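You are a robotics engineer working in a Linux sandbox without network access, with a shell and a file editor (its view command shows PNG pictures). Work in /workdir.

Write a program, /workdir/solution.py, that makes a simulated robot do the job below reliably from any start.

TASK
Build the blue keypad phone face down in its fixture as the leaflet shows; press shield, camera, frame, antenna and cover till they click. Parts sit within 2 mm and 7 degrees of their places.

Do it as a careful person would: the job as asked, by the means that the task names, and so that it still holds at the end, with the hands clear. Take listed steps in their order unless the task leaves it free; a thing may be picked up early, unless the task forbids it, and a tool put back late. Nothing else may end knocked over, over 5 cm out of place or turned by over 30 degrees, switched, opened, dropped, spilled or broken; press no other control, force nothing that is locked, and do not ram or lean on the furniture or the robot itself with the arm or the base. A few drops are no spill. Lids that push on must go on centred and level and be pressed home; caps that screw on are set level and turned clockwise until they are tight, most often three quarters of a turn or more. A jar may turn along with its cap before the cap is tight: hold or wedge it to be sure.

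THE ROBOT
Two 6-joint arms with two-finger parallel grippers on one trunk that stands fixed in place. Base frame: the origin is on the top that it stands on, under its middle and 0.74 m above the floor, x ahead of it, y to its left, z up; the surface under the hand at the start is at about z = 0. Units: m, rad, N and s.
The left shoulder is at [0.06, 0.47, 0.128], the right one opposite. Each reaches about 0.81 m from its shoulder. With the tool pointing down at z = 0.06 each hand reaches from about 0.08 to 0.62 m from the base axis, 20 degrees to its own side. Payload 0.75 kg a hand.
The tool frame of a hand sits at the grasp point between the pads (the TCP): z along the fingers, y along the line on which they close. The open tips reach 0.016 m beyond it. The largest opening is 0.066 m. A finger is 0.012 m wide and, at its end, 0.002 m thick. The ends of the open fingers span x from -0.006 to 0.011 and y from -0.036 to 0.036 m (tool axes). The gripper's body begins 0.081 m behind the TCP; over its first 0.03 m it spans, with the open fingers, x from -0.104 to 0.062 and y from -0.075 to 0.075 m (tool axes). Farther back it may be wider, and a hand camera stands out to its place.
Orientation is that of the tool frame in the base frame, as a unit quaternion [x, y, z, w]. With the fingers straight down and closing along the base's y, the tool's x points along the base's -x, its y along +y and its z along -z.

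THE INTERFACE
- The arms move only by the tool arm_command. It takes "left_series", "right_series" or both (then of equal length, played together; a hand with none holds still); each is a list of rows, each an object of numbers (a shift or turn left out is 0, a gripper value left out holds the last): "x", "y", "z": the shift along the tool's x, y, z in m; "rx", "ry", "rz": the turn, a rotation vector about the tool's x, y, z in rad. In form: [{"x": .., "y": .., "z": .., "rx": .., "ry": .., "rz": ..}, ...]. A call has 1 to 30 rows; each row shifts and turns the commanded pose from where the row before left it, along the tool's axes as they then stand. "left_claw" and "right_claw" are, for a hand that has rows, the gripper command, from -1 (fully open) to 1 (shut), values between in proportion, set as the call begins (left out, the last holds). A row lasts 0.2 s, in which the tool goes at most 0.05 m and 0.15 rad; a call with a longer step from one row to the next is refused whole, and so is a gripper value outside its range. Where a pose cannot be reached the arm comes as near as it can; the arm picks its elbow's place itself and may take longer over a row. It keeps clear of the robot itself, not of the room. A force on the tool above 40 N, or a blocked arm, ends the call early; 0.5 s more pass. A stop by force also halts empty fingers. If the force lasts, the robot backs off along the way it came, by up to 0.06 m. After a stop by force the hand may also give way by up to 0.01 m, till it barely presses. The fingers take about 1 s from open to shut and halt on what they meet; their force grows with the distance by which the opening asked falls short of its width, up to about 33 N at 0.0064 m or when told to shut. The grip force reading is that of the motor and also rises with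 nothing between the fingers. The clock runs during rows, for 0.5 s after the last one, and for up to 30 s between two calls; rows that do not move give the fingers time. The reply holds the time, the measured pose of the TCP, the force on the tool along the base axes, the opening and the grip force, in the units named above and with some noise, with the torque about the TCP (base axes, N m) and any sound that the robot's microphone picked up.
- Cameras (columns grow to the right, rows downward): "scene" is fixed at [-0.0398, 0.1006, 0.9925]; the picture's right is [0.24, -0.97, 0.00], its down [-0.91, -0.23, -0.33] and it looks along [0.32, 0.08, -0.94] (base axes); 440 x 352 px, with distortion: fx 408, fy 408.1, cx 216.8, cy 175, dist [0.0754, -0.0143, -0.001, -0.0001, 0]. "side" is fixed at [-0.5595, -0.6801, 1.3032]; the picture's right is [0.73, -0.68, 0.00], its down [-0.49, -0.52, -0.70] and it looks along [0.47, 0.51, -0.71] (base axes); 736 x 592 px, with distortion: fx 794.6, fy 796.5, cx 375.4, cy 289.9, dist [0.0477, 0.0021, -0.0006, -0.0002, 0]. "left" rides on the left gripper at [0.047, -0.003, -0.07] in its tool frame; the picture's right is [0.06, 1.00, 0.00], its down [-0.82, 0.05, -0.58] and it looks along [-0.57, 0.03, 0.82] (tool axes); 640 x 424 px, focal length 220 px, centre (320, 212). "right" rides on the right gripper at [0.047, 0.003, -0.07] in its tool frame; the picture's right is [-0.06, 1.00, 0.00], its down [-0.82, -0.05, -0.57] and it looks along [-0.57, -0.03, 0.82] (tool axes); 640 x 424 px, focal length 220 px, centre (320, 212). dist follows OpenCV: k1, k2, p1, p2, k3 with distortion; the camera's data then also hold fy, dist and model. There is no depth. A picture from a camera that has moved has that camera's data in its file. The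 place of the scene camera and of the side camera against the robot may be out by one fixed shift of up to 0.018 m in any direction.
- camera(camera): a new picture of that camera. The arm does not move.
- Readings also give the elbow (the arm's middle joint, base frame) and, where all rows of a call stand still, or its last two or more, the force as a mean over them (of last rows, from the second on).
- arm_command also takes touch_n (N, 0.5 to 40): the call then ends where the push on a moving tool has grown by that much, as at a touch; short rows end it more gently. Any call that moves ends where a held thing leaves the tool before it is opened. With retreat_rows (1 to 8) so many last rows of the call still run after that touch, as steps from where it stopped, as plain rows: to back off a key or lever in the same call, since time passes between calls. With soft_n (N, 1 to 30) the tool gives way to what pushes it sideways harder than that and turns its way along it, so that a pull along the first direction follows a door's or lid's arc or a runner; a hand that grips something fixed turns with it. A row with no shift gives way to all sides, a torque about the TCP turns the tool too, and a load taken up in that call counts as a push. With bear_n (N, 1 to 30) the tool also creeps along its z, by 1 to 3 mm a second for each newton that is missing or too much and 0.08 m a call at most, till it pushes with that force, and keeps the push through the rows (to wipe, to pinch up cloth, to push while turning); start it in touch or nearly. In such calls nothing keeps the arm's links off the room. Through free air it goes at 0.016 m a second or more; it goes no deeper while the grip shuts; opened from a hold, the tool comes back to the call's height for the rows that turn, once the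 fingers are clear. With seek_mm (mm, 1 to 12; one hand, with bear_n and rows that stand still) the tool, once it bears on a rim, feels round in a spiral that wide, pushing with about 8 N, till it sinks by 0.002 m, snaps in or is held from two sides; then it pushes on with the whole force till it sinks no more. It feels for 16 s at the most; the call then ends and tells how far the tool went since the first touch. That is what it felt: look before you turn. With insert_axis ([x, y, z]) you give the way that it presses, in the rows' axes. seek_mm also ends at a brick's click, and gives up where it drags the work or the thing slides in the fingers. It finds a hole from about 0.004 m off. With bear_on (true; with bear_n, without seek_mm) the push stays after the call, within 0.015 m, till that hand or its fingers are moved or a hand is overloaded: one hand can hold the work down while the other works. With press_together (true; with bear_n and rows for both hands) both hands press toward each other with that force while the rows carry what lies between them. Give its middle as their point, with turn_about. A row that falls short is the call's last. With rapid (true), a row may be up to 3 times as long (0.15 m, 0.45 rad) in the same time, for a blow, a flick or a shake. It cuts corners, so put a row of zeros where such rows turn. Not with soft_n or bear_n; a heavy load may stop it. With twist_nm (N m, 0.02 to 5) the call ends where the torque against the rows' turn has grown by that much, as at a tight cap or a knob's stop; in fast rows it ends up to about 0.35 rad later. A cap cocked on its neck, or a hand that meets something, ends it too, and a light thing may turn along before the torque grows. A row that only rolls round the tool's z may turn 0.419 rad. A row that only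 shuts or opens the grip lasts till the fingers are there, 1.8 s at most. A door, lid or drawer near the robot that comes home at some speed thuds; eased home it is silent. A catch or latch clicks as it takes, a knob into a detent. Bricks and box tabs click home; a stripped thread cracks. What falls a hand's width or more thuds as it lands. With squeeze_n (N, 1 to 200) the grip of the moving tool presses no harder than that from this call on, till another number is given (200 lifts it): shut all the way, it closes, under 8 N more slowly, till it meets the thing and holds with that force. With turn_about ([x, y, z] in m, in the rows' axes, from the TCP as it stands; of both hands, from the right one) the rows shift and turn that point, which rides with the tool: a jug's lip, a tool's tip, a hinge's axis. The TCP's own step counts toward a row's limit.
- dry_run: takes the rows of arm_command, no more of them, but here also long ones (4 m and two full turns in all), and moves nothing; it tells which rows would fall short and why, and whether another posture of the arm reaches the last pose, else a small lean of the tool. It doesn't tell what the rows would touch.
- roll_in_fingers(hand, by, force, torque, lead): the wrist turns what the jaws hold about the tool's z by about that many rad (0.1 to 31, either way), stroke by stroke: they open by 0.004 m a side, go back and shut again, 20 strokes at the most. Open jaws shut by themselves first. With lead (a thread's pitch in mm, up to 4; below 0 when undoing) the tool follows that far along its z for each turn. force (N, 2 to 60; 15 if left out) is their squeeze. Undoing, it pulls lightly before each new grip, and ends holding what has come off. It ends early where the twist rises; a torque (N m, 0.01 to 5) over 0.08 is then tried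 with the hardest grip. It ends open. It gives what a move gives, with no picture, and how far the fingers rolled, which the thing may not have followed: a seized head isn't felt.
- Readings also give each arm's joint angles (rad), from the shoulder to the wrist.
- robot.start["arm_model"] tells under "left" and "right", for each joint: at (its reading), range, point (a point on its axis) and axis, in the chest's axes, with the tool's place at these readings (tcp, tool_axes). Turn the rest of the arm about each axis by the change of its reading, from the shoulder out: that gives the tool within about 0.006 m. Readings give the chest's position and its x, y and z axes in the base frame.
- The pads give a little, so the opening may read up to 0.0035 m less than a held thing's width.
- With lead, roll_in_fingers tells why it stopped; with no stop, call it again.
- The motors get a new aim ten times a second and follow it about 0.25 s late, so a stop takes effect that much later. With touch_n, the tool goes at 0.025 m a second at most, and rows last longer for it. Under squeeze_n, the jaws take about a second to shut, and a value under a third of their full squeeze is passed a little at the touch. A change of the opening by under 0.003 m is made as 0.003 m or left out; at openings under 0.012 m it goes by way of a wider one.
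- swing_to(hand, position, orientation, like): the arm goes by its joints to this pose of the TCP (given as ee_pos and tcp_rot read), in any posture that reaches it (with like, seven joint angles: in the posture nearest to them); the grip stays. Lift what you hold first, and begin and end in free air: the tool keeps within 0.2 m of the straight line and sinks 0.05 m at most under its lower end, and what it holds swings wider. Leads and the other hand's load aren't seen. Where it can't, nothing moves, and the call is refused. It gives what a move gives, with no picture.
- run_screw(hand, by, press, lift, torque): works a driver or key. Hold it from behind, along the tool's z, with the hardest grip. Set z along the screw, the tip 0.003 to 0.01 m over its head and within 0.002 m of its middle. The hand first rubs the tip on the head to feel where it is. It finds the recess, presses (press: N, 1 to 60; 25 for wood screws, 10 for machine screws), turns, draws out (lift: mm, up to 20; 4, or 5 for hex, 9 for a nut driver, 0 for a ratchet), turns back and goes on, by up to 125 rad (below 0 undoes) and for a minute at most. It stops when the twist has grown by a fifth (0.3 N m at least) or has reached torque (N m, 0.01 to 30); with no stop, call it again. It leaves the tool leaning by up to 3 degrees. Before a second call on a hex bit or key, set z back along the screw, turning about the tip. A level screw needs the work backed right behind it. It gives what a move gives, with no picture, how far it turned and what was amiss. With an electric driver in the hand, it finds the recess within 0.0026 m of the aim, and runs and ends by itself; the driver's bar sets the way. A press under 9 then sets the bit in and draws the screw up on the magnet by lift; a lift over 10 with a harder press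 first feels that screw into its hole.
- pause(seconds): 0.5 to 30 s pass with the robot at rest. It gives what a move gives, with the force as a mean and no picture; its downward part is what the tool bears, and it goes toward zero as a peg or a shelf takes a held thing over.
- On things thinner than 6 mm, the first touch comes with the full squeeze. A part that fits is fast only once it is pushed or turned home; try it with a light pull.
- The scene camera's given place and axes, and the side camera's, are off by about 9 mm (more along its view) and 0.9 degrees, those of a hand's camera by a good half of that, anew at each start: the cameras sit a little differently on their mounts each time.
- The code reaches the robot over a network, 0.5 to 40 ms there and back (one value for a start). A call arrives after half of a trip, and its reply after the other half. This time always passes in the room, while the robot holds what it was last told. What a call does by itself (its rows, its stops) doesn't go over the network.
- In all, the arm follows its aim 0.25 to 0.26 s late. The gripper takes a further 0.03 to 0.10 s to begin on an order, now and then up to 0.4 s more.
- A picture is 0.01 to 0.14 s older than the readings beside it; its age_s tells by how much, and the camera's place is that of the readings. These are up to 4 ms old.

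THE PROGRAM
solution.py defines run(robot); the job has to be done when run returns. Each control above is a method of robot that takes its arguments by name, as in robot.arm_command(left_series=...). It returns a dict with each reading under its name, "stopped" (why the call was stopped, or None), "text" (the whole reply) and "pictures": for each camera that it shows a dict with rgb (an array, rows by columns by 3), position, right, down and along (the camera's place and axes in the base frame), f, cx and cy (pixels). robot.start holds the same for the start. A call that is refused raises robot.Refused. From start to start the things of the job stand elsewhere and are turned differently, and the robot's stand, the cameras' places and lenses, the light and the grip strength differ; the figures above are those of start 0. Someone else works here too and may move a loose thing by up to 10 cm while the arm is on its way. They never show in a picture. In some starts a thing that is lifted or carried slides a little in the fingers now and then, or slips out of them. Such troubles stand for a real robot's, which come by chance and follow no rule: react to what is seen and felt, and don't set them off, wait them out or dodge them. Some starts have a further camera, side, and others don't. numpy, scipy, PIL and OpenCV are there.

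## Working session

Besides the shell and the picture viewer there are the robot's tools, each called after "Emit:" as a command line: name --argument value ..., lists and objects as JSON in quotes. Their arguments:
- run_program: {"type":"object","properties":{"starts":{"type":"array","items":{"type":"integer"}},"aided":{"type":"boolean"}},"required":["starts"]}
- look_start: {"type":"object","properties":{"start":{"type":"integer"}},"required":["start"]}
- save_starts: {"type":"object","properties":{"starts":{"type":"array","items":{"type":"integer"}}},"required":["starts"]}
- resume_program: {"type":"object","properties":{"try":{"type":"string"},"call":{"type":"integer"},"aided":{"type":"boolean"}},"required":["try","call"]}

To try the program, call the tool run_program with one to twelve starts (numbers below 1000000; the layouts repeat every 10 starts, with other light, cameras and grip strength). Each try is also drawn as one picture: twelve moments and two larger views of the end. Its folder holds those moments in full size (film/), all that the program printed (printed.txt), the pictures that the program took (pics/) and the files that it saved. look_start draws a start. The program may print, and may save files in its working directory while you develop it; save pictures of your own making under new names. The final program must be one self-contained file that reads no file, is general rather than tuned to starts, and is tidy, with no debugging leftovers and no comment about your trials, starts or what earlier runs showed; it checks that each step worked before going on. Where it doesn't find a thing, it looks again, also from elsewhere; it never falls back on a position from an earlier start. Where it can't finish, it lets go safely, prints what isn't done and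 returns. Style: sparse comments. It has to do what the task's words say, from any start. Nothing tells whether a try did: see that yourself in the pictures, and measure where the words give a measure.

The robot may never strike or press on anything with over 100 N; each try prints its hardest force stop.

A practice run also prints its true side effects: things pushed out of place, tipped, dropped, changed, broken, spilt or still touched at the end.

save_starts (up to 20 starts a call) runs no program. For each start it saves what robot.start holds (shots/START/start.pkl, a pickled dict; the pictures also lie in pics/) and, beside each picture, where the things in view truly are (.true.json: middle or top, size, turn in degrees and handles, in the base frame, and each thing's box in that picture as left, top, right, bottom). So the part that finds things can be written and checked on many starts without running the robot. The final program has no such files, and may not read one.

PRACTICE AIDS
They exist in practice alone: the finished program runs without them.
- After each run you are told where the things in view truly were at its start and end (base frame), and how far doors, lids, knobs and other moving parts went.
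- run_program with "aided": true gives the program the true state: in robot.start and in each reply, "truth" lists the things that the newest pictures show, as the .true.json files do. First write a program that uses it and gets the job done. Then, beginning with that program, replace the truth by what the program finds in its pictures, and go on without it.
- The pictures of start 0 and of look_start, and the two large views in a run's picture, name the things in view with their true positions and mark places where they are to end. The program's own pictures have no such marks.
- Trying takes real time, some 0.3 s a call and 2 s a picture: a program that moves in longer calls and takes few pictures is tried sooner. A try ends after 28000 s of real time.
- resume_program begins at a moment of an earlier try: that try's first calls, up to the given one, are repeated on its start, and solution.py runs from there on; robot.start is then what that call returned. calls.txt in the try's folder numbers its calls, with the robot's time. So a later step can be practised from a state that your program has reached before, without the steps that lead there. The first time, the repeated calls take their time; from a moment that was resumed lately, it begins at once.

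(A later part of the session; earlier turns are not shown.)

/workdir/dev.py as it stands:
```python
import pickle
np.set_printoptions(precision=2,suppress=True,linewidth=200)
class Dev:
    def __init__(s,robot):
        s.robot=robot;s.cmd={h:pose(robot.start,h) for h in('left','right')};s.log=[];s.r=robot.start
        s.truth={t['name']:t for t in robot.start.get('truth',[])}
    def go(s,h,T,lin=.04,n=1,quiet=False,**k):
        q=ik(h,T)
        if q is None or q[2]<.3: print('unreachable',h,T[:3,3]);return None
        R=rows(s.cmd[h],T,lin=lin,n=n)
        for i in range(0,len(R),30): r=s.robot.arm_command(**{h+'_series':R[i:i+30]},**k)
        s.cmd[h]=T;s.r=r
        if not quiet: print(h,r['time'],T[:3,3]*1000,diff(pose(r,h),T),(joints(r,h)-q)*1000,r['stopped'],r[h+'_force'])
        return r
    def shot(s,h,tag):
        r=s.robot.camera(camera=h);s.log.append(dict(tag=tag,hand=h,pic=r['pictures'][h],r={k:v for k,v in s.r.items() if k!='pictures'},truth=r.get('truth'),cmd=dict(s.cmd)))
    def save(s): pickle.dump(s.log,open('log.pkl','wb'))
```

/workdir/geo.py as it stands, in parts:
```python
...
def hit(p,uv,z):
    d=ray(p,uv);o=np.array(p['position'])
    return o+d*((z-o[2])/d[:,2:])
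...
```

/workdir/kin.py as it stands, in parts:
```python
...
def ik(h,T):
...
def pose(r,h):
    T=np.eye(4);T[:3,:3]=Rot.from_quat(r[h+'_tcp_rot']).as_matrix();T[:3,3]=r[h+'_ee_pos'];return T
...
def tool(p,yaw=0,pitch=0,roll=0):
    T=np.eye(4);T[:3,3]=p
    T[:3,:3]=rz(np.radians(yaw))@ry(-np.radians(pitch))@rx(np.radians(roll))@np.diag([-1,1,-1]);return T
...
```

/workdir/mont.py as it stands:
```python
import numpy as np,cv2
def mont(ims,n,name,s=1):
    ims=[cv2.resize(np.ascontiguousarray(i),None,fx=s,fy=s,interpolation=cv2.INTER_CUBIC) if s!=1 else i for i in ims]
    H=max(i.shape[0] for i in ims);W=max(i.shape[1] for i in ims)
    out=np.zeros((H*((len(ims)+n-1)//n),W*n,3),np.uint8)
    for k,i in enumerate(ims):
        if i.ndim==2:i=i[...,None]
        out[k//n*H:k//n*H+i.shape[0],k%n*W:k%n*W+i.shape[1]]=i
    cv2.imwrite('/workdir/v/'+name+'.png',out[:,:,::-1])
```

```bash
cd /workdir; cat runs/005_start1/printed.txt | cut -c1-250 | tr -s ' '
```

```text
left 3.5 [290. 170. 150.] [ 0.5 3.6 -0.7 0.57 -0.08 0.81] [-3.71 -1.13 3.38 -7. 6.16 12.08] None [-2.1, 2.6, 0.3]
left 4.4 [290. 170. 80.] [ 2. -0.9 3. -0.08 -0.57 0.16] [ 1.29 -1.22 -11.03 -9. 6.65 8.08] None [0.2, -0.8, 2.0]
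zero 5.1 [0 0 0 0 0 0] [ 1 0 -8 -9 3 8] [ 2.1 -0.9 2.1]
zero 5.8 [0 0 0 0 0 0] [ 1 0 -8 -9 3 6] [ 2. -0.8 2. ]
zero 6.5 [0 0 0 0 0 0] [ 1 0 -8 -9 3 6] [ 2. -0.7 1.9]
zero 7.2 [0 0 0 0 0 0] [ 1 0 -8 -9 3 6] [ 1.9 -0.7 1.7]
zero 7.9 [0 0 0 0 0 0] [ 1 2 -8 -9 3 6] [ 1.9 -0.6 1.6]
zero 8.6 [0 0 0 0 0 0] [ 1 2 -8 -9 3 6] [ 1.8 -0.6 1.5]
zero5 10.2 [0 0 0 0 0 0] [ 1 2 -6 -9 3 6] [ 1.7 -0.5 1.3]
zero5 11.7 [0 0 0 0 0 0] [ 1 2 -6 -9 3 6] [ 1.6 -0.4 1.1]
zero5 13.2 [0 0 0 0 0 0] [ 1 2 -6 -9 3 6] [ 1.6 -0.2 0.8]
zero5 14.7 [0 0 0 0 0 0] [ 1 2 -6 -9 3 6] [ 1.5 -0.1 0.6]
zero5 16.2 [0 0 0 0 0 0] [ 1 2 -4 -9 3 6] [1.4 0. 0.4]
zero5 17.7 [0 0 0 0 0 0] [ 1 2 -4 -9 3 6] [1.4 0.1 0.3]
pause 19.2 [0 0 0 0 0 0] [ 1 2 -4 -9 3 6] [1.3 0.1 0. ]
pause 20.7 [0 0 0 0 0 0] [ 1 4 -4 -9 3 6] [ 1.3 0.2 -0.1]
pause 22.2 [0 0 0 0 0 0] [ 1 4 -4 -9 3 6] [ 1.3 0.3 -0.2]
pause 23.7 [0 0 0 0 0 0] [ 1 4 -4 -9 3 6] [ 1.2 0.3 -0.3]
tiny 24.5 [0 0 0 0 0 0] [ 1 4 -4 -9 3 6] [ 1.2 0.3 -0.4]
tiny 25.2 [0 0 0 0 0 0] [ 1 4 -4 -9 1 6] [ 1.2 0.3 -0.4]
tiny 25.9 [0 0 0 0 0 0] [ 1 4 -4 -9 1 6] [ 1.2 0.4 -0.5]
tiny 26.6 [0 0 0 0 0 0] [ 1 4 -4 -9 3 6] [ 1.1 0.5 -0.5]
tiny 27.3 [0 0 0 0 0 0] [ 1 4 -4 -9 3 6] [ 1.1 0.5 -0.5]
tiny 28.0 [0 0 0 0 0 0] [ 1 4 -4 -9 3 6] [ 1.1 0.5 -0.5]
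tiny 28.7 [0 0 0 0 0 0] [ 1 4 -4 -9 3 6] [ 1.1 0.6 -0.5]
tiny 29.4 [0 0 0 0 0 0] [ 1 4 -4 -9 3 6] [ 1.1 0.6 -0.5]
tiny 30.2 [0 0 0 0 0 0] [ 1 4 -3 -9 3 6] [ 1. 0.6 -0.6]
tiny 30.9 [0 0 0 0 0 0] [ 1 4 -3 -9 3 6] [ 1. 0.7 -0.6]
one 31.6 [0 0 0 0 0 0] [ 1 4 -3 -9 3 6] [ 1. 0.7 -0.6]
one 32.3 [ 0 -1 -2 0 3 0] [ 1 4 -3 -9 5 6] [ 0.9 0.9 -0.6]
one 33.0 [0 0 0 0 0 0] [ 1 4 -3 -9 5 6] [ 0.9 0.9 -0.7]
one 33.7 [ 0 -1 -2 0 3 0] [ 1 4 -3 -9 5 6] [ 0.9 0.9 -0.7]
one 34.4 [0 0 0 0 0 0] [ 1 4 -3 -9 5 6] [ 0.9 0.9 -0.7]
one 35.2 [ 0 -1 -2 0 3 0] [ 1 4 -3 -9 5 6] [ 0.9 1. -0.7]
one 35.9 [0 0 0 0 0 0] [ 1 4 -3 -9 3 6] [ 0.9 0.9 -0.7]
one 36.6 [ 0 -1 -2 0 3 0] [ 1 4 -3 -9 5 6] [ 0.9 1. -0.7]
one 37.3 [0 0 0 0 0 0] [ 1 4 -3 -9 3 6] [ 1. 0.9 -0.8]
one 38.0 [ 0 -1 -2 0 3 0] [ 1 4 -3 -9 3 6] [ 1. 0.9 -0.8]
five 38.7 [0 0 0 0 0 0] [ 1 4 -3 -9 3 6] [ 1. 1. -0.8]
five 39.4 [ 0 -7 -8 0 16 0] [-1 4 -3 -9 15 6] [-0.4 2.7 -0.6]
five 40.1 [0 0 0 0 0 0] [ 1 4 -3 -9 5 6] [ 1. 1. -0.8]
five 40.9 [ 0 -7 -8 0 16 0] [-1 4 -3 -9 17 6] [-0.7 3.3 -0.5]
five 41.6 [0 0 0 0 0 0] [ 1 4 -3 -9 5 5] [ 0.9 1. -0.7]
five 42.3 [ 0 -7 -8 0 16 0] [-1 4 -3 -9 15 6] [-0.2 2.6 -0.7]
five 43.0 [0 0 0 0 0 0] [ 1 4 -3 -9 5 5] [ 1. 0.8 -0.4]
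five 43.7 [ 0 -7 -8 0 16 0] [-1 4 -3 -9 15 5] [-0.4 2.9 -0.7]
five 44.4 [0 0 0 0 0 0] [ 1 4 -4 -9 5 5] [ 0.9 0.7 -0.5]
five 45.1 [ 0 -7 -8 0 16 0] [-1 4 -4 -9 17 5] [-0.3 2.7 -0.3]
five 45.9 [0 0 0 0 0 0] [ 1 4 -4 -9 5 5] [ 0.9 0.9 -0.4]
five 46.6 [ 0 -7 -8 0 16 0] [-1 4 -4 -9 17 5] [-0.3 2.8 -0.2]
five_slow 48.5 [0 0 0 0 0 0] [ 1 4 -4 -9 5 5] [ 1.2 1.1 -0.2]
five_slow 50.4 [ 0 -7 -8 0 16 0] [-1 4 -4 -9 17 5] [-0.2 2.7 -0.1]
five_slow 52.3 [0 0 0 0 0 0] [ 1 4 -4 -9 7 5] [1. 0.9 0.1]
five_slow 54.2 [ 0 -7 -8 0 16 0] [-1 4 -4 -9 15 5] [0.3 2.3 0.2]
five_slow 56.1 [0 0 0 0 0 0] [ 1 4 -4 -9 3 5] [1.5 0.3 0. ]
five_slow 58.0 [ 0 -7 -8 0 16 0] [-1 4 -4 -9 15 5] [0. 2.4 0.2]
five_slow 60.0 [0 0 0 0 0 0] [ 1 4 -4 -9 3 5] [1.6 0.4 0.1]
five_slow 61.9 [ 0 -7 -8 0 16 0] [-1 4 -4 -9 15 5] [-0.1 2.3 0.3]
five_slow 63.8 [0 0 0 0 0 0] [ 1 4 -4 -9 5 5] [1.4 0.4 0.2]
five_slow 65.7 [ 0 -7 -8 0 16 0] [-1 4 -6 -9 15 5] [-0.1 2.4 0.4]
five_slow 67.6 [0 0 0 0 0 0] [ 1 4 -6 -9 3 5] [1.5 0.2 0.4]
five_slow 69.5 [ 0 -7 -8 0 16 0] [-1 2 -6 -9 15 5] [0.2 2.2 0.6]
20 70.2 [0 0 0 0 0 0] [ 1 2 -6 -9 3 5] [1.4 0.2 0.3]
20 70.9 [ 0 -27 -35 0 63 0] [ -1 -12 -25 -10 61 5] [-0.8 4. 11.7]
20 71.7 [0 0 0 0 0 0] [ 1 -5 -6 -9 5 5] [1.7 0.2 3.4]
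20 72.4 [ 0 -27 -35 0 63 0] [ -1 -10 -27 -10 61 5] [-0.5 3.6 11.3]
20 73.1 [0 0 0 0 0 0] [ 1 -7 -8 -9 8 5] [1.5 0.2 4.4]
20 73.8 [ 0 -27 -35 0 63 0] [ -1 -8 -29 -10 61 5] [-0.4 3.3 11. ]
20 74.5 [0 0 0 0 0 0] [ 1 -5 -3 -9 3 5] [1.2 0.4 2.9]
20 75.2 [ 0 -27 -35 0 63 0] [ -1 -10 -25 -10 59 5] [-0.7 4. 10.6]
20 75.9 [0 0 0 0 0 0] [ 1 -7 -4 -9 5 5] [1.3 0.6 3.5]
20 76.6 [ 0 -27 -35 0 63 0] [ -1 -12 -24 -10 61 5] [-0.8 4.3 11.1]
20 77.3 [0 0 0 0 0 0] [ -1 -3 -11 -9 10 3] [ 2.4 -0.5 4.6]
20 78.1 [ 0 -27 -35 0 63 0] [ -1 -12 -29 -10 64 5] [-0.7 3.8 12.2]
20_slow 81.0 [0 0 0 0 0 0] [ -1 0 -10 -9 3 3] [ 2.5 -0.7 2.1]
20_slow 83.9 [ 0 -27 -35 0 63 0] [ -1 -7 -31 -10 62 5] [ 0. 3.1 10.8]
20_slow 86.8 [0 0 0 0 0 0] [ 1 0 -10 -9 5 3] [ 2.4 -0.9 2.8]
20_slow 89.7 [ 0 -27 -35 0 63 0] [ -1 -12 -29 -10 64 3] [-0.6 3.9 12.1]
20_slow 92.6 [0 0 0 0 0 0] [ 1 -3 -4 -9 1 3] [1.6 0.3 2.2]
20_slow 95.5 [ 0 -27 -35 0 63 0] [ -1 -7 -32 -10 64 3] [ 0.1 3.1 11.3]
20_slow 98.5 [0 0 0 0 0 0] [ 1 -1 -10 -9 5 3] [ 2.1 -0.5 3.1]
20_slow 101.4 [ 0 -27 -35 0 63 0] [ -1 -10 -29 -10 64 3] [-0.5 3.6 11.7]
20_slow 104.3 [0 0 0 0 0 0] [ 1 -1 -10 -9 5 3] [ 2.3 -0.5 2.8]
20_slow 107.2 [ 0 -27 -35 0 63 0] [ -1 -8 -31 -10 62 3] [-0.3 3.4 11.2]
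20_slow 110.1 [0 0 0 0 0 0] [ 1 -1 -8 -9 5 3] [ 2.2 -0.7 2.7]
20_slow 113.0 [ 0 -27 -35 0 63 0] [ -1 -8 -31 -10 64 3] [-0.3 3.4 11.4]
20_touch 114.3 [0 0 0 0 0 0] [ 1 -1 -8 -9 5 3] [ 1.8 -0.5 2.8]
20_touch 115.6 [ 0 -27 -35 0 63 0] [ -1 -7 -29 -10 61 3] [-0.1 3.1 10.4]
20_touch 117.0 [0 0 0 0 0 0] [ 1 0 -8 -9 1 3] [ 2.3 -0.7 1.9]
20_touch 118.3 [ 0 -27 -35 0 63 0] [ -1 -14 -20 -10 59 3] [-1.3 4.9 10.6]
20_touch 119.6 [0 0 0 0 0 0] [ 1 -5 -3 -9 1 3] [1.5 0.4 2.5]
20_touch 120.9 [ 0 -27 -35 0 63 0] [ -1 -10 -25 -10 61 3] [-0.5 3.8 10.8]
20_touch 122.2 [0 0 0 0 0 0] [ 1 -3 -4 -9 1 3] [1.6 0.2 1.9]
20_touch 123.5 [ 0 -27 -35 0 63 0] [ -1 -12 -22 -10 57 3] [-1.1 4.4 10. ]
20_touch 124.8 [0 0 0 0 0 0] [ 1 -3 -3 -9 1 3] [1.6 0.2 2.2]
20_touch 126.1 [ 0 -27 -35 0 63 0] [ -1 -10 -24 -10 59 3] [-1. 4.1 10.4]
20_touch 127.5 [0 0 0 0 0 0] [ 1 -1 -4 -9 0 3] [ 1.7 -0.1 1.6]
20_touch 128.8 [ 0 -27 -35 0 63 0] [ -1 -10 -24 -10 59 3] [-1. 4.1 10.4]
down.5 129.5 [ 0 -27 -35 0 63 0] [ -1 -10 -24 -10 59 3] [-1. 4. 10.6]
down.5 130.2 [ 0 -27 -34 0 61 0] [ -1 -10 -24 -10 59 3] [-0.9 3.9 10.8]
down.5 130.9 [ 0 -26 -33 0 60 0] [ -1 -12 -24 -10 59 3] [-0.7 3.7 11.1]
down.5 131.6 [ 0 -26 -33 0 58 0] [ -1 -12 -25 -10 59 3] [-0.6 3.6 11.2]
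down.5 132.3 [ 0 -25 -32 0 56 0] [ -1 -12 -25 -10 59 3] [-0.6 3.5 11.4]
down.5 133.0 [ 0 -24 -31 0 55 0] [ -1 -12 -25 -10 59 3] [-0.5 3.4 11.6]
down.5 133.8 [ 0 -24 -30 0 53 0] [ -1 -12 -25 -10 59 3] [-0.4 3.3 11.6]
down.5 134.5 [ 0 -23 -29 0 52 0] [ -1 -12 -27 -10 57 3] [-0.2 2.9 11.7]
down.5 135.2 [ 0 -22 -28 0 50 0] [ -1 -12 -27 -10 54 3] [ 0.1 2.5 11.6]
down.5 135.9 [ 0 -22 -27 0 49 0] [ -1 -12 -27 -10 52 3] [ 0.4 2. 11.7]
down.5 136.6 [ 0 -21 -26 0 47 0] [ -1 -12 -27 -10 52 3] [ 0.7 2.1 11.9]
down.5 137.3 [ 0 -20 -25 0 45 0] [ -1 -12 -27 -10 48 3] [ 1. 1.6 11.9]
down.5 138.0 [ 0 -20 -24 0 44 0] [ -1 -12 -27 -10 48 3] [ 1.1 1.6 11.9]
down.5 138.7 [ 0 -19 -23 0 42 0] [ -1 -12 -27 -9 45 3] [ 1.3 1. 11.8]
down.5 139.4 [ 0 -18 -22 0 41 0] [ -1 -12 -27 -9 45 3] [ 1.3 1. 11.8]
down.5 140.2 [ 0 -18 -22 0 39 0] [ -1 -12 -27 -9 43 3] [ 1.5 0.7 11.8]
down.5 140.9 [ 0 -17 -21 0 38 0] [ -1 -12 -27 -9 43 3] [ 1.5 0.6 11.8]
down.5 141.6 [ 0 -16 -20 0 36 0] [ -1 -12 -27 -9 43 3] [ 1.5 0.6 11.7]
down.5 142.3 [ 0 -16 -19 0 34 0] [ -1 -12 -27 -9 40 3] [ 1.8 0.2 11.8]
down.5 143.0 [ 0 -15 -18 0 33 0] [ -1 -12 -25 -9 36 3] [ 2.1 -0.2 11.7]
down.5 143.7 [ 0 -14 -17 0 31 0] [ -1 -12 -25 -9 36 3] [ 2.1 -0.2 11.6]
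down.5 144.4 [ 0 -14 -16 0 30 0] [ 1 -12 -24 -9 33 3] [ 2.1 -0.4 11. ]
down.5 145.1 [ 0 -13 -15 0 28 0] [ 1 -12 -24 -9 31 3] [ 2.2 -0.5 10.8]
down.5 145.9 [ 0 -12 -14 0 27 0] [ 1 -12 -24 -9 31 3] [ 2.1 -0.5 10.7]
down.5 146.6 [ 0 -11 -14 0 25 0] [ 1 -12 -22 -9 27 3] [ 2.2 -0.9 10.2]
down.5 147.3 [ 0 -11 -13 0 23 0] [ 1 -12 -20 -9 27 3] [ 2.2 -0.8 10.1]
down.5 148.0 [ 0 -10 -12 0 22 0] [ 1 -12 -20 -9 27 3] [ 2.1 -0.7 10. ]
down.5 148.7 [ 0 -9 -11 0 20 0] [ 1 -10 -20 -9 24 3] [ 2.4 -0.6 9.4]
down.5 149.4 [ 0 -9 -10 0 19 0] [ 1 -10 -20 -9 24 3] [ 2.3 -0.6 9.3]
down.5 150.1 [ 0 -8 -9 0 17 0] [ 1 -10 -18 -9 22 3] [ 2.2 -0.7 8.8]
down1 150.8 [ 0 -7 -8 0 16 0] [ 1 -8 -18 -9 20 3] [ 2.3 -0.8 8.1]
down1 151.6 [ 0 -6 -7 0 13 0] [ 1 -7 -18 -9 19 3] [ 2.7 -1. 7.4]
down1 152.3 [ 0 -4 -5 0 9 0] [ 1 -5 -15 -9 14 3] [ 2.3 -0.8 6. ]
down1 153.0 [ 0 -3 -3 0 6 0] [ 1 -3 -11 -9 8 3] [ 2.3 -1.1 4. ]
down1 153.7 [ 0 -1 -2 0 3 0] [ 1 -1 -11 -9 7 3] [ 2.2 -0.9 3.5]
down1 154.4 [0 0 0 0 0 0] [ 1 0 -10 -9 5 3] [ 2.3 -0.9 2.6]
down1 155.1 [ 0 1 2 0 -3 0] [ 1 2 -4 -9 -2 3] [ 2. -0.3 0.4]
down1 155.8 [ 0 3 3 0 -6 0] [ 1 2 -4 -9 -2 3] [ 1.8 -0.3 -0.3]
down1 156.6 [ 0 4 5 0 -9 0] [ 1 6 -4 -9 -7 3] [ 2.3 -0.9 -0.9]
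down1 157.3 [ 0 6 7 0 -12 0] [ 1 6 -3 -9 -7 3] [ 2.3 -0.9 -1. ]
down1 158.0 [ 0 7 8 0 -16 0] [ 1 7 -1 -9 -13 3] [ 2.2 -0.8 -2.8]
down1 158.7 [ 0 9 10 0 -19 0] [ 1 9 1 -9 -16 3] [ 2.5 -1.4 -3.3]
down1 159.4 [ 0 11 11 0 -22 0] [ 1 9 3 -9 -18 3] [ 2.1 -0.9 -4.3]
down1 160.1 [ 0 12 13 0 -25 0] [ 1 11 4 -9 -21 3] [ 2.2 -0.8 -5. ]
down1 160.8 [ 0 14 14 0 -28 0] [ 1 11 6 -9 -25 3] [ 1.9 -0.6 -6.1]
down1 161.5 [ 0 15 16 0 -31 0] [ 1 14 8 -9 -28 3] [ 2.2 -0.7 -7.7]
down1 162.2 [ 0 17 18 0 -34 0] [ 1 16 9 -9 -30 3] [ 2.2 -0.8 -8.2]
down1 163.0 [ 0 18 19 0 -37 0] [ 1 18 11 -9 -35 3] [ 2.2 -1.2 -9.5]
down1 163.7 [ 0 20 21 0 -41 0] [ 1 18 13 -9 -37 3] [ 1.7 -0.6 -10.7]
down1 164.4 [ 0 21 22 0 -44 0] [ 1 18 15 -9 -41 3] [ 1.7 -0.7 -11.2]
{'stopped': None, 'text': 'every row is in reach', 'every row is in reach': '', 'pictures': {}}
```

```bash
cd /workdir; cat > vis.py <<'E'
import cv2
import numpy as np
from scipy.spatial.transform import Rotation as Rot


def frame(p=(0, 0, 0), yaw=0.0):
    T = np.eye(4)
    T[:3, :3] = Rot.from_euler('z', yaw, degrees=True).as_matrix()
    T[:3, 3] = p
    return T


def twist(v):
    T = np.eye(4)
    T[:3, :3] = Rot.from_rotvec(v[3:]).as_matrix()
    T[:3, 3] = v[:3]
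    return T


def untwist(T):
    return np.r_[T[:3, 3], Rot.from_matrix(T[:3, :3]).as_rotvec()]


inv = np.linalg.inv


def moved(T, points):
    return np.asarray(points, float) @ T[:3, :3].T + T[:3, 3]


def heading(T):
    return np.degrees(np.arctan2(T[1, 0], T[0, 0]))


def rect(x, y, w, h, r=0.0):
    n = 1 if r == 0 else 3 if r < 1.6 else 7
    points = []
    for k, (sx, sy) in enumerate([(1, 1), (-1, 1), (-1, -1), (1, -1)]):
        for a in np.linspace(k * np.pi / 2, (k + 1) * np.pi / 2, n):
            points.append((x + sx * (w / 2 - r) + r * np.cos(a), y + sy * (h / 2 - r) + r * np.sin(a)))
    return np.array(points)


def disc(x, y, d):
    a = np.linspace(0, 2 * np.pi, 24 if d > 5 else 12, endpoint=False)
    return np.c_[x + d / 2 * np.cos(a), y + d / 2 * np.sin(a)]


def prism(outline, z0, z1, colour, holes=(), side=0.5, shiny=False):
    side = np.multiply(colour, side) if np.isscalar(side) else side
    return [([np.asarray(outline, float)] + [h[::-1] for h in holes], z0, z1, tuple(map(float, colour)),
             tuple(map(float, side)), shiny)]


def paint(outline, z, colour, shiny=False):
    return prism(outline, z + 0.01, z + 0.01, colour, shiny=shiny)


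class Shape:
    """Upright prisms, cut into layers that are painted from the lowest up."""

    def __init__(self, prisms):
        self.layers, corners, following, n = [], [], [], 0
        for loops, z0, z1, top, side, shiny in prisms:
            ends = np.cumsum([0] + [len(l) for l in loops])
            xy = np.vstack(loops)
            step = np.concatenate([np.roll(np.arange(a, b), -1) for a, b in zip(ends, ends[1:])])
            cuts = np.linspace(z0, z1, 1 + max(1, int(np.ceil((z1 - z0) / 2.6))))
            for lo, hi in zip(cuts, cuts[1:]):
                corners.append(np.c_[xy, np.full(len(xy), lo), np.full(len(xy), hi)])
                following.append(step + n)
                self.layers.append((hi, n + ends, top if hi == z1 else None, side if hi > lo else None, shiny))
                n += len(xy)
        corners = np.vstack(corners)
        self.low, self.high, self.next = corners[:, :3], corners[:, [0, 1, 3]], np.concatenate(following)
        edge = self.low[self.next] - self.low
        self.outward = np.c_[edge[:, 1], -edge[:, 0], np.zeros(n)]


class Body:
    """A pose in its parent's frame, with a prior (mm, degrees; 0 holds that freedom fixed)."""

    def __init__(self, parent, pose, sigma=(0,) * 6, shape=None, rank=0):
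        self.parent, self.pose, self.prior, self.shape, self.rank = parent, pose.copy(), pose.copy(), shape, rank
        self.sigma = np.array(sigma, float) * np.r_[1, 1, 1, [np.pi / 180] * 3]
        self.match, self.seen = 0.0, 0

    def chain(self):
        return [self] + (self.parent.chain() if self.parent else [])

    def placed(self):
        return self.parent.placed() @ self.pose if self.parent else self.pose


class Picture:
    def __init__(self, shot):
        self.rgb = shot['rgb'].astype(np.float32)
        self.f, self.centre = shot['f'], np.array([shot['cx'] - 0.5, shot['cy'] - 0.5])
        self.size = np.array(self.rgb.shape[1::-1])
        self.pose = np.eye(4)
        self.pose[:3, :3] = Rot.from_matrix(np.c_[shot['right'], shot['down'], shot['along']]).as_matrix()
        self.pose[:3, 3] = np.multiply(shot['position'], 1000)
        self.hidden = np.zeros(self.rgb.shape[:2], np.uint8)

    def project(self, points):
        return points[..., :2] / np.maximum(points[..., 2:], 5) * self.f + self.centre

    def rays(self, pixels):
        return np.c_[(pixels - self.centre) / self.f, np.ones(len(pixels))]


def render(picture, bodies, fine=4):
    """Colours of the bodies as the picture should show them, and which layer owns each pixel."""
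    jobs, spread = [], []
    for body in bodies:
        shape, T = body.shape, body.placed()
        if shape is None:
            continue
        eye = inv(T)[:3, 3]
        low, high = picture.project(moved(T, shape.low)), picture.project(moved(T, shape.high))
        quads = np.stack([low, low[shape.next], high[shape.next], high], 1)
        facing = ((eye - shape.low) * shape.outward).sum(1) > 0
        spread += [low, high]
        jobs += [((body.rank, layer[0] - eye[2] if body.rank else layer[0]), body, layer, quads, facing)
                 for layer in shape.layers]
    spread = np.vstack(spread)
    corner = np.clip(spread.min(0) - 8, 0, picture.size - 16).astype(int)
    w, h = np.clip(spread.max(0) + 8, corner + 16, picture.size).astype(int) - corner
    canvas = np.full((h * fine, w * fine, 3), 100, np.uint8)
    owner = np.zeros((h, w), np.uint16)
    jobs.sort(key=lambda job: job[0])
    for k, (_, body, (z, ends, top, side, _), quads, facing) in enumerate(jobs, 1):
        mine = quads[ends[0]:ends[-1]] - corner
        faces = []
        if side and facing[ends[0]:ends[-1]].any():
            faces.append((mine[facing[ends[0]:ends[-1]]], side))
        if top:
            faces.append((np.split(mine[:, 3], ends[1:-1] - ends[0]), top))
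        for loops, colour in faces:
            cv2.fillPoly(canvas, [np.int32(((l + 0.5) * fine - 0.5) * 16) for l in loops], colour, shift=4)
            cv2.fillPoly(owner, [np.int32(l * 16) for l in loops], k, shift=4)
    colours = cv2.resize(canvas, (w, h), interpolation=cv2.INTER_AREA).astype(np.float32)
    return colours, owner, corner, [None] + [(job[1], job[2][0], job[2][4]) for job in jobs]


def slopes(image, pixels, normals, taps):
    along = normals[:, ::-1] * [-1, 1]
    total = 0
    for side in (-1, 0, 1):
        grid = np.float32(pixels[:, None] + side * along[:, None] + taps[:, None] * normals[:, None])
        total = total + cv2.remap(image, grid[..., 0], grid[..., 1], cv2.INTER_CUBIC, borderMode=cv2.BORDER_REPLICATE)
    return (total[:, 2:] - total[:, :-2]) / 3


def model_edges(picture, bodies, blur):
    colours, owner, corner, layers = render(picture, bodies)
    colours = cv2.GaussianBlur(colours, (0, 0), blur)
    gx, gy = (cv2.Sobel(colours, -1, *d, scale=1 / 8) for d in ((1, 0), (0, 1)))
    xx, yy, xy = ((a * b).sum(2) for a, b in ((gx, gx), (gy, gy), (gx, gy)))
    strength = np.sqrt(xx + yy)
    h, w = owner.shape
    free = cv2.dilate(picture.hidden, np.ones((5, 5), np.uint8))[corner[1]:corner[1] + h, corner[0]:corner[0] + w] == 0
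    cells = (strength * free)[2:2 + (h - 4) // 3 * 3, 2:2 + (w - 4) // 3 * 3]
    cells = cells.reshape(len(cells) // 3, 3, -1, 3).transpose(0, 2, 1, 3).reshape(len(cells) // 3, -1, 9)
    row, col = np.nonzero(cells.max(2) > 8 / blur)
    best = cells[row, col].argmax(1)
    v, u = 2 + 3 * row + best // 3, 2 + 3 * col + best % 3
    angle = 0.5 * np.arctan2(2 * xy[v, u], xx[v, u] - yy[v, u])
    du, dv = np.rint(np.cos(angle)).astype(int), np.rint(np.sin(angle)).astype(int)
    front = cv2.dilate(owner, np.ones((3, 3), np.uint8))[v, u]
    keep = (strength[v, u] >= np.maximum(strength[v + dv, u + du], strength[v - dv, u - du])) & (front > 0)
    u, v, angle, front = u[keep], v[keep], angle[keep], front[keep]
    loose = np.array([True] + [layer[2] for layer in layers[1:]])[owner]
    loose = cv2.dilate(loose.astype(np.uint8), np.ones((3, 3), np.uint8))[v, u] > 0
    return colours, corner, np.c_[u, v].astype(float), np.c_[np.cos(angle), np.sin(angle)], \
        [layers[k] for k in front], loose


def edge_offsets(image, colours, corner, pixels, normals, loose, reach, blur):
    """For each model edge, the three likeliest offsets to the picture's edge, and how well each matches."""
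    step = 0.5 if blur < 1 else 1.0
    half, shifts = int(round(3 * max(blur, 0.8) / step)), int(reach / step)
    model = slopes(colours, pixels, normals, step * np.arange(-half - 1, half + 2))
    real = slopes(image, pixels + corner, normals, step * np.arange(-half - shifts - 1, half + shifts + 2))
    window = np.hanning(2 * half + 5)[2:-2].astype(np.float32)
    real = np.lib.stride_tricks.sliding_window_view(real, 2 * half + 1, axis=1)
    product = np.einsum('nsct,ntc->ns', real, model * window[:, None])
    energy = np.einsum('nsct,nsct,t->ns', real, real, window)
    norm = np.sqrt(np.einsum('ntc,ntc,t->n', model, model, window))[:, None]
    score = product / norm / np.sqrt(energy + (0.06 * norm) ** 2 + 150)
    score[loose] = np.maximum(score[loose], -0.9 * score[loose])
    a, b, c = score[:, :-2], score[:, 1:-1], score[:, 2:]
    peaks = np.where((b > a) & (b >= c), np.maximum(b, 0), 0)
    best = np.argsort(-peaks, axis=1)[:, :3]
    a, b, c, quality = (np.take_along_axis(x, best, 1) for x in (a, b, c, peaks))
    return step * (best + 1 - shifts + np.clip(0.5 * (a - c) / np.minimum(a - 2 * b + c, -1e-6), -1, 1)), quality


def fit(picture, bodies, reaches=(8, 4, 2.5)):
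    """Moves the bodies till their edges lie on the picture's; notes on each how well it then matches."""
    free = [b for b in dict.fromkeys(x for body in bodies for x in body.chain()) if b.sigma.any()]
    sigma = np.concatenate([b.sigma for b in free] + [[]])
    for reach in reaches:
        blur = 0.65 if reach <= 5 else reach / 7
        image = picture.rgb if blur < 1 else cv2.GaussianBlur(picture.rgb, (0, 0), np.sqrt(blur ** 2 - 0.4))
        colours, corner, pixels, normals, layers, loose = model_edges(picture, bodies, blur)
        for body in bodies:
            body.match, body.seen = 0.0, 0
        if len(pixels) < 6:
            return None
        offsets, quality = edge_offsets(image, colours, corner, pixels, normals, loose, reach, blur)
        rays = picture.rays(pixels + corner)
        owner = np.array([bodies.index(layer[0]) for layer in layers])
        heights = np.array([layer[1] for layer in layers])
        J = np.zeros((len(pixels), len(sigma)))
        for k in np.unique(owner):
            mine, T = owner == k, bodies[k].placed()
            points = rays[mine] * ((heights[mine] + T[:3, 2] @ T[:3, 3]) / (rays[mine] @ T[:3, 2]))[:, None]
            pull = np.c_[normals[mine], -(normals[mine] * rays[mine, :2]).sum(1)] * picture.f / points[:, 2:]
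            for link in bodies[k].chain():
                if link in free:
                    A, i = link.placed(), 6 * free.index(link)
                    local = pull @ A[:3, :3]
                    J[mine, i:i + 6] = np.c_[local, np.cross(moved(inv(A), points), local)]
        J *= sigma
        pulled = np.concatenate([untwist(inv(b.prior) @ b.pose) for b in free] + [[]]) / np.maximum(sigma, 1e-9)
        pulled[sigma == 0] = 0
        change = np.zeros(len(sigma))
        for spread in np.geomspace(reach / 1.6, 0.6 * blur + 0.1, 12):
            belief = quality ** 4 * np.exp(-0.5 * ((offsets - (J @ change)[:, None]) / spread) ** 2)
            sure = belief.sum(1)
            aim = (belief * offsets).sum(1) / (sure + 1e-12)
            weight = sure / (sure + 0.15) / (spread + 0.5) ** 2
            H = (J.T * weight) @ J + np.eye(len(sigma))
            change = np.linalg.solve(H, (J.T * weight) @ aim - pulled)
        for i, body in enumerate(free):
            body.pose = body.pose @ twist((change * sigma)[6 * i:6 * i + 6])
        agree = (quality * (np.abs(offsets - (J @ change)[:, None]) < 0.9)).max(1)
        for k in np.unique(owner):
            bodies[k].match, bodies[k].seen = agree[owner == k].mean(), (owner == k).sum()
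    return dict(pixels=pixels + corner, normals=normals, J=J, H=H, weight=weight, residual=aim - J @ change,
                agree=agree, owner=owner, aim=aim)
E
cat > tools.py <<'E'
from vis import *
from mont import mont
import pickle
np.set_printoptions(precision=2,suppress=True,linewidth=200)
def load(run): 
    import glob
    return pickle.load(open(glob.glob(f'/workdir/runs/{run}*/log.pkl')[0],'rb'))
def truth(l,n):
    t=[t for t in l['truth'] if t['name']==n][0]
    return frame(np.r_[t['centre'][:2],t['foot_top_z'][0]]*1000,t['yaw'])
def ortho(pic,T,z,w,h,s,c=(0,0),img=None):
    x,y=np.meshgrid((np.arange(int(w*s))+.5)/s-w/2+c[0],h/2-(np.arange(int(h*s))+.5)/s+c[1])
    g=np.float32(pic.project(moved(T,np.stack([x,y,np.full_like(x,z)],-1))))
    return cv2.remap(pic.rgb if img is None else img,g[...,0],g[...,1],cv2.INTER_CUBIC)
def u8(a,gamma=1): return np.uint8(255*(np.clip(a,0,255)/255)**gamma)
def grid(im,w,h,s,c=(0,0),step=10):
    im=np.ascontiguousarray(im)
    for x in np.arange(-200,201,step):
        u=int(round((x-c[0]+w/2)*s))
        if 0<=u<im.shape[1]:
            cv2.putText(im,str(x),(u+2,12),0,.4,(255,255,0),1)
            for y in np.arange(-200,201,step):
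                v=int(round((h/2-y+c[1])*s));cv2.drawMarker(im,(u,v),(255,0,255),0,7)
    for y in np.arange(-200,201,step):
        v=int(round((h/2-y+c[1])*s));cv2.putText(im,str(y),(2,v-2),0,.4,(255,255,0),1)
    return im
def overlay(pic,bodies,s=3,box=None,gamma=.7,res=None):
    im=cv2.resize(u8(pic.rgb,gamma),None,fx=s,fy=s,interpolation=cv2.INTER_CUBIC)
    big=Picture.__new__(Picture);big.__dict__=dict(pic.__dict__);big.f=pic.f*s;big.centre=(pic.centre+.5)*s-.5;big.size=pic.size*s
    col,own,c,_=render(big,bodies,1)
    e=(np.abs(col[1:,1:]-col[:-1,1:]).sum(2)+np.abs(col[1:,1:]-col[1:,:-1]).sum(2))>12
    v,u=np.nonzero(e);v=v+c[1];u=u+c[0];k=(pic.hidden[v//s,u//s]==0)&((u+v)%2==0)
    im[v[k],u[k]]=(255,0,255)
    if res:
        for p,a in zip(res['pixels'],res['agree']): cv2.circle(im,tuple(np.int32((p+.5)*s)),1,(0,255,0) if a>.5 else (255,0,0),-1)
    if box=='auto': return im[c[1]:c[1]+own.shape[0],c[0]:c[0]+own.shape[1]]
    if box: return im[box[1]*s:box[3]*s,box[0]*s:box[2]*s]
    return im
E
python3 -c "
from tools import *
L=load('003')
ims=[]
for i,n,z in[(28,'front shell',2),(31,'front shell',2),(25,'green main board',2),(22,'inner frame',7),(19,'back cover',10)]:
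    p=Picture(L[i]['pic']);T=inv(p.pose)@truth(L[i],n)
    ims.append(grid(u8(ortho(p,T,z,180,90,5),.7),180,90,5))
p=Picture(L[46]['pic']);T=inv(p.pose)@frame((290,170,0),-90)
ims.append(grid(u8(ortho(p,T,8,220,110,4),.7),220,110,4))
mont(ims,2,'a')
"
```

```text
(no output)
```

View /workdir/v/a.png

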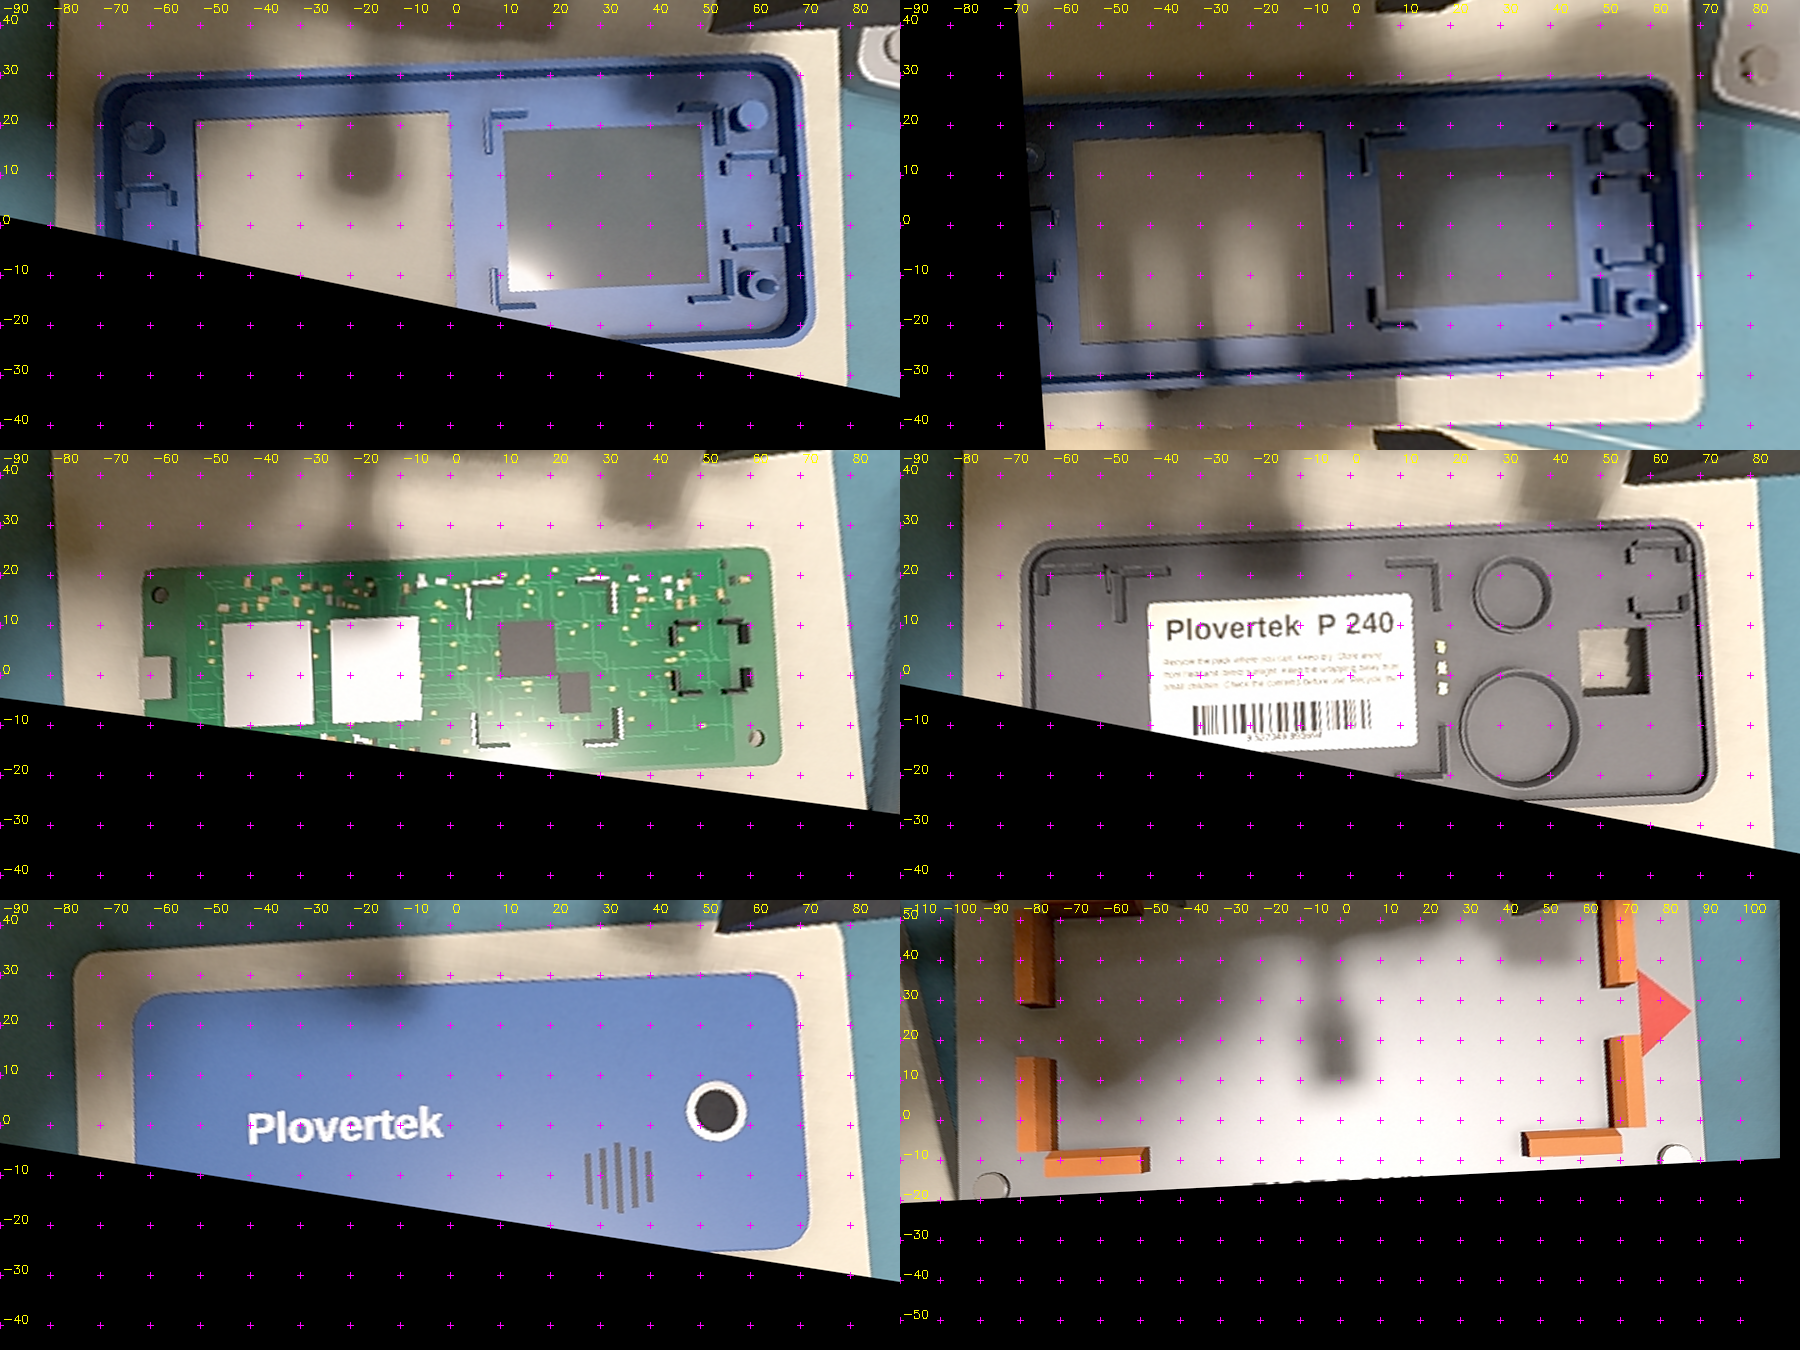

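```bash
cd /workdir; cat > e4.py <<'E'
def run(robot):
    d=Dev(robot)
    def view(h,tag,c,yaw,pitch,ang,z=.058,roll=0):
        T=tool([0,0,z],yaw,pitch,roll);o=T[:3,:3]@[.047,0,-.07]
        ray=T[:3,:3]@[-np.sin(np.radians(ang)),0,np.cos(np.radians(ang))]
        T[:2,3]=np.array(c[:2])-o[:2]-ray[:2]*(.015-z-o[2])/ray[2]
        q=ik(h,T);q0=ik(h,d.cmd[h])
        if q is None or abs(q[5])>2.95 or abs(q[5]-q0[5])>3 or abs(q[3])>1.5: print('skip',tag,yaw,pitch);return
        if d.go(h,T,lin=.05) is None: return
        d.shot(h,tag)
    t=d.truth
    for n in ['front shell','green main board','inner frame','back cover']:
        if n not in t: continue
        for yaw,pitch,ang in[(0,0,10),(0,25,14)]: view('left',n,t[n]['centre'],t[n]['yaw']+90+yaw,pitch,ang)
    for n in ['inner frame','green main board','front shell']:
        if n not in t: continue
        for yaw,pitch,ang in[(80,-15,18),(150,-12,15),(80,10,15)]: view('left',n,t[n]['centre'],t[n]['yaw']+90+yaw,pitch,ang)
    d.go('right',tool([.25,-.2,.2],0))
    d.go('left',tool([.3,.25,.1],45))
    for yaw,pitch,ang,z in[(0,0,12,.08),(0,25,14,.05),(-45,0,15,.06),(-90,0,15,.06),(-90,25,20,.05),(-10,-10,15,.06),(45,-10,15,.06),(90,-15,22,.06)]:
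        view('left','fixture',[.30,.17],yaw,pitch,ang,z)
    d.go('left',tool([.3,.35,.2],0))
    for n in ['shield can','key sheet','display module','microphone','vibration motor','white battery','antenna block']:
        if n not in t: continue
        for yaw,pitch,ang in[(0,10,10),(90,15,12)]: view('right',n,t[n]['centre'],yaw,pitch,ang)
    d.save()
E
cat kin.py dev.py e4.py > solution.py
```

```text
(no output)
```

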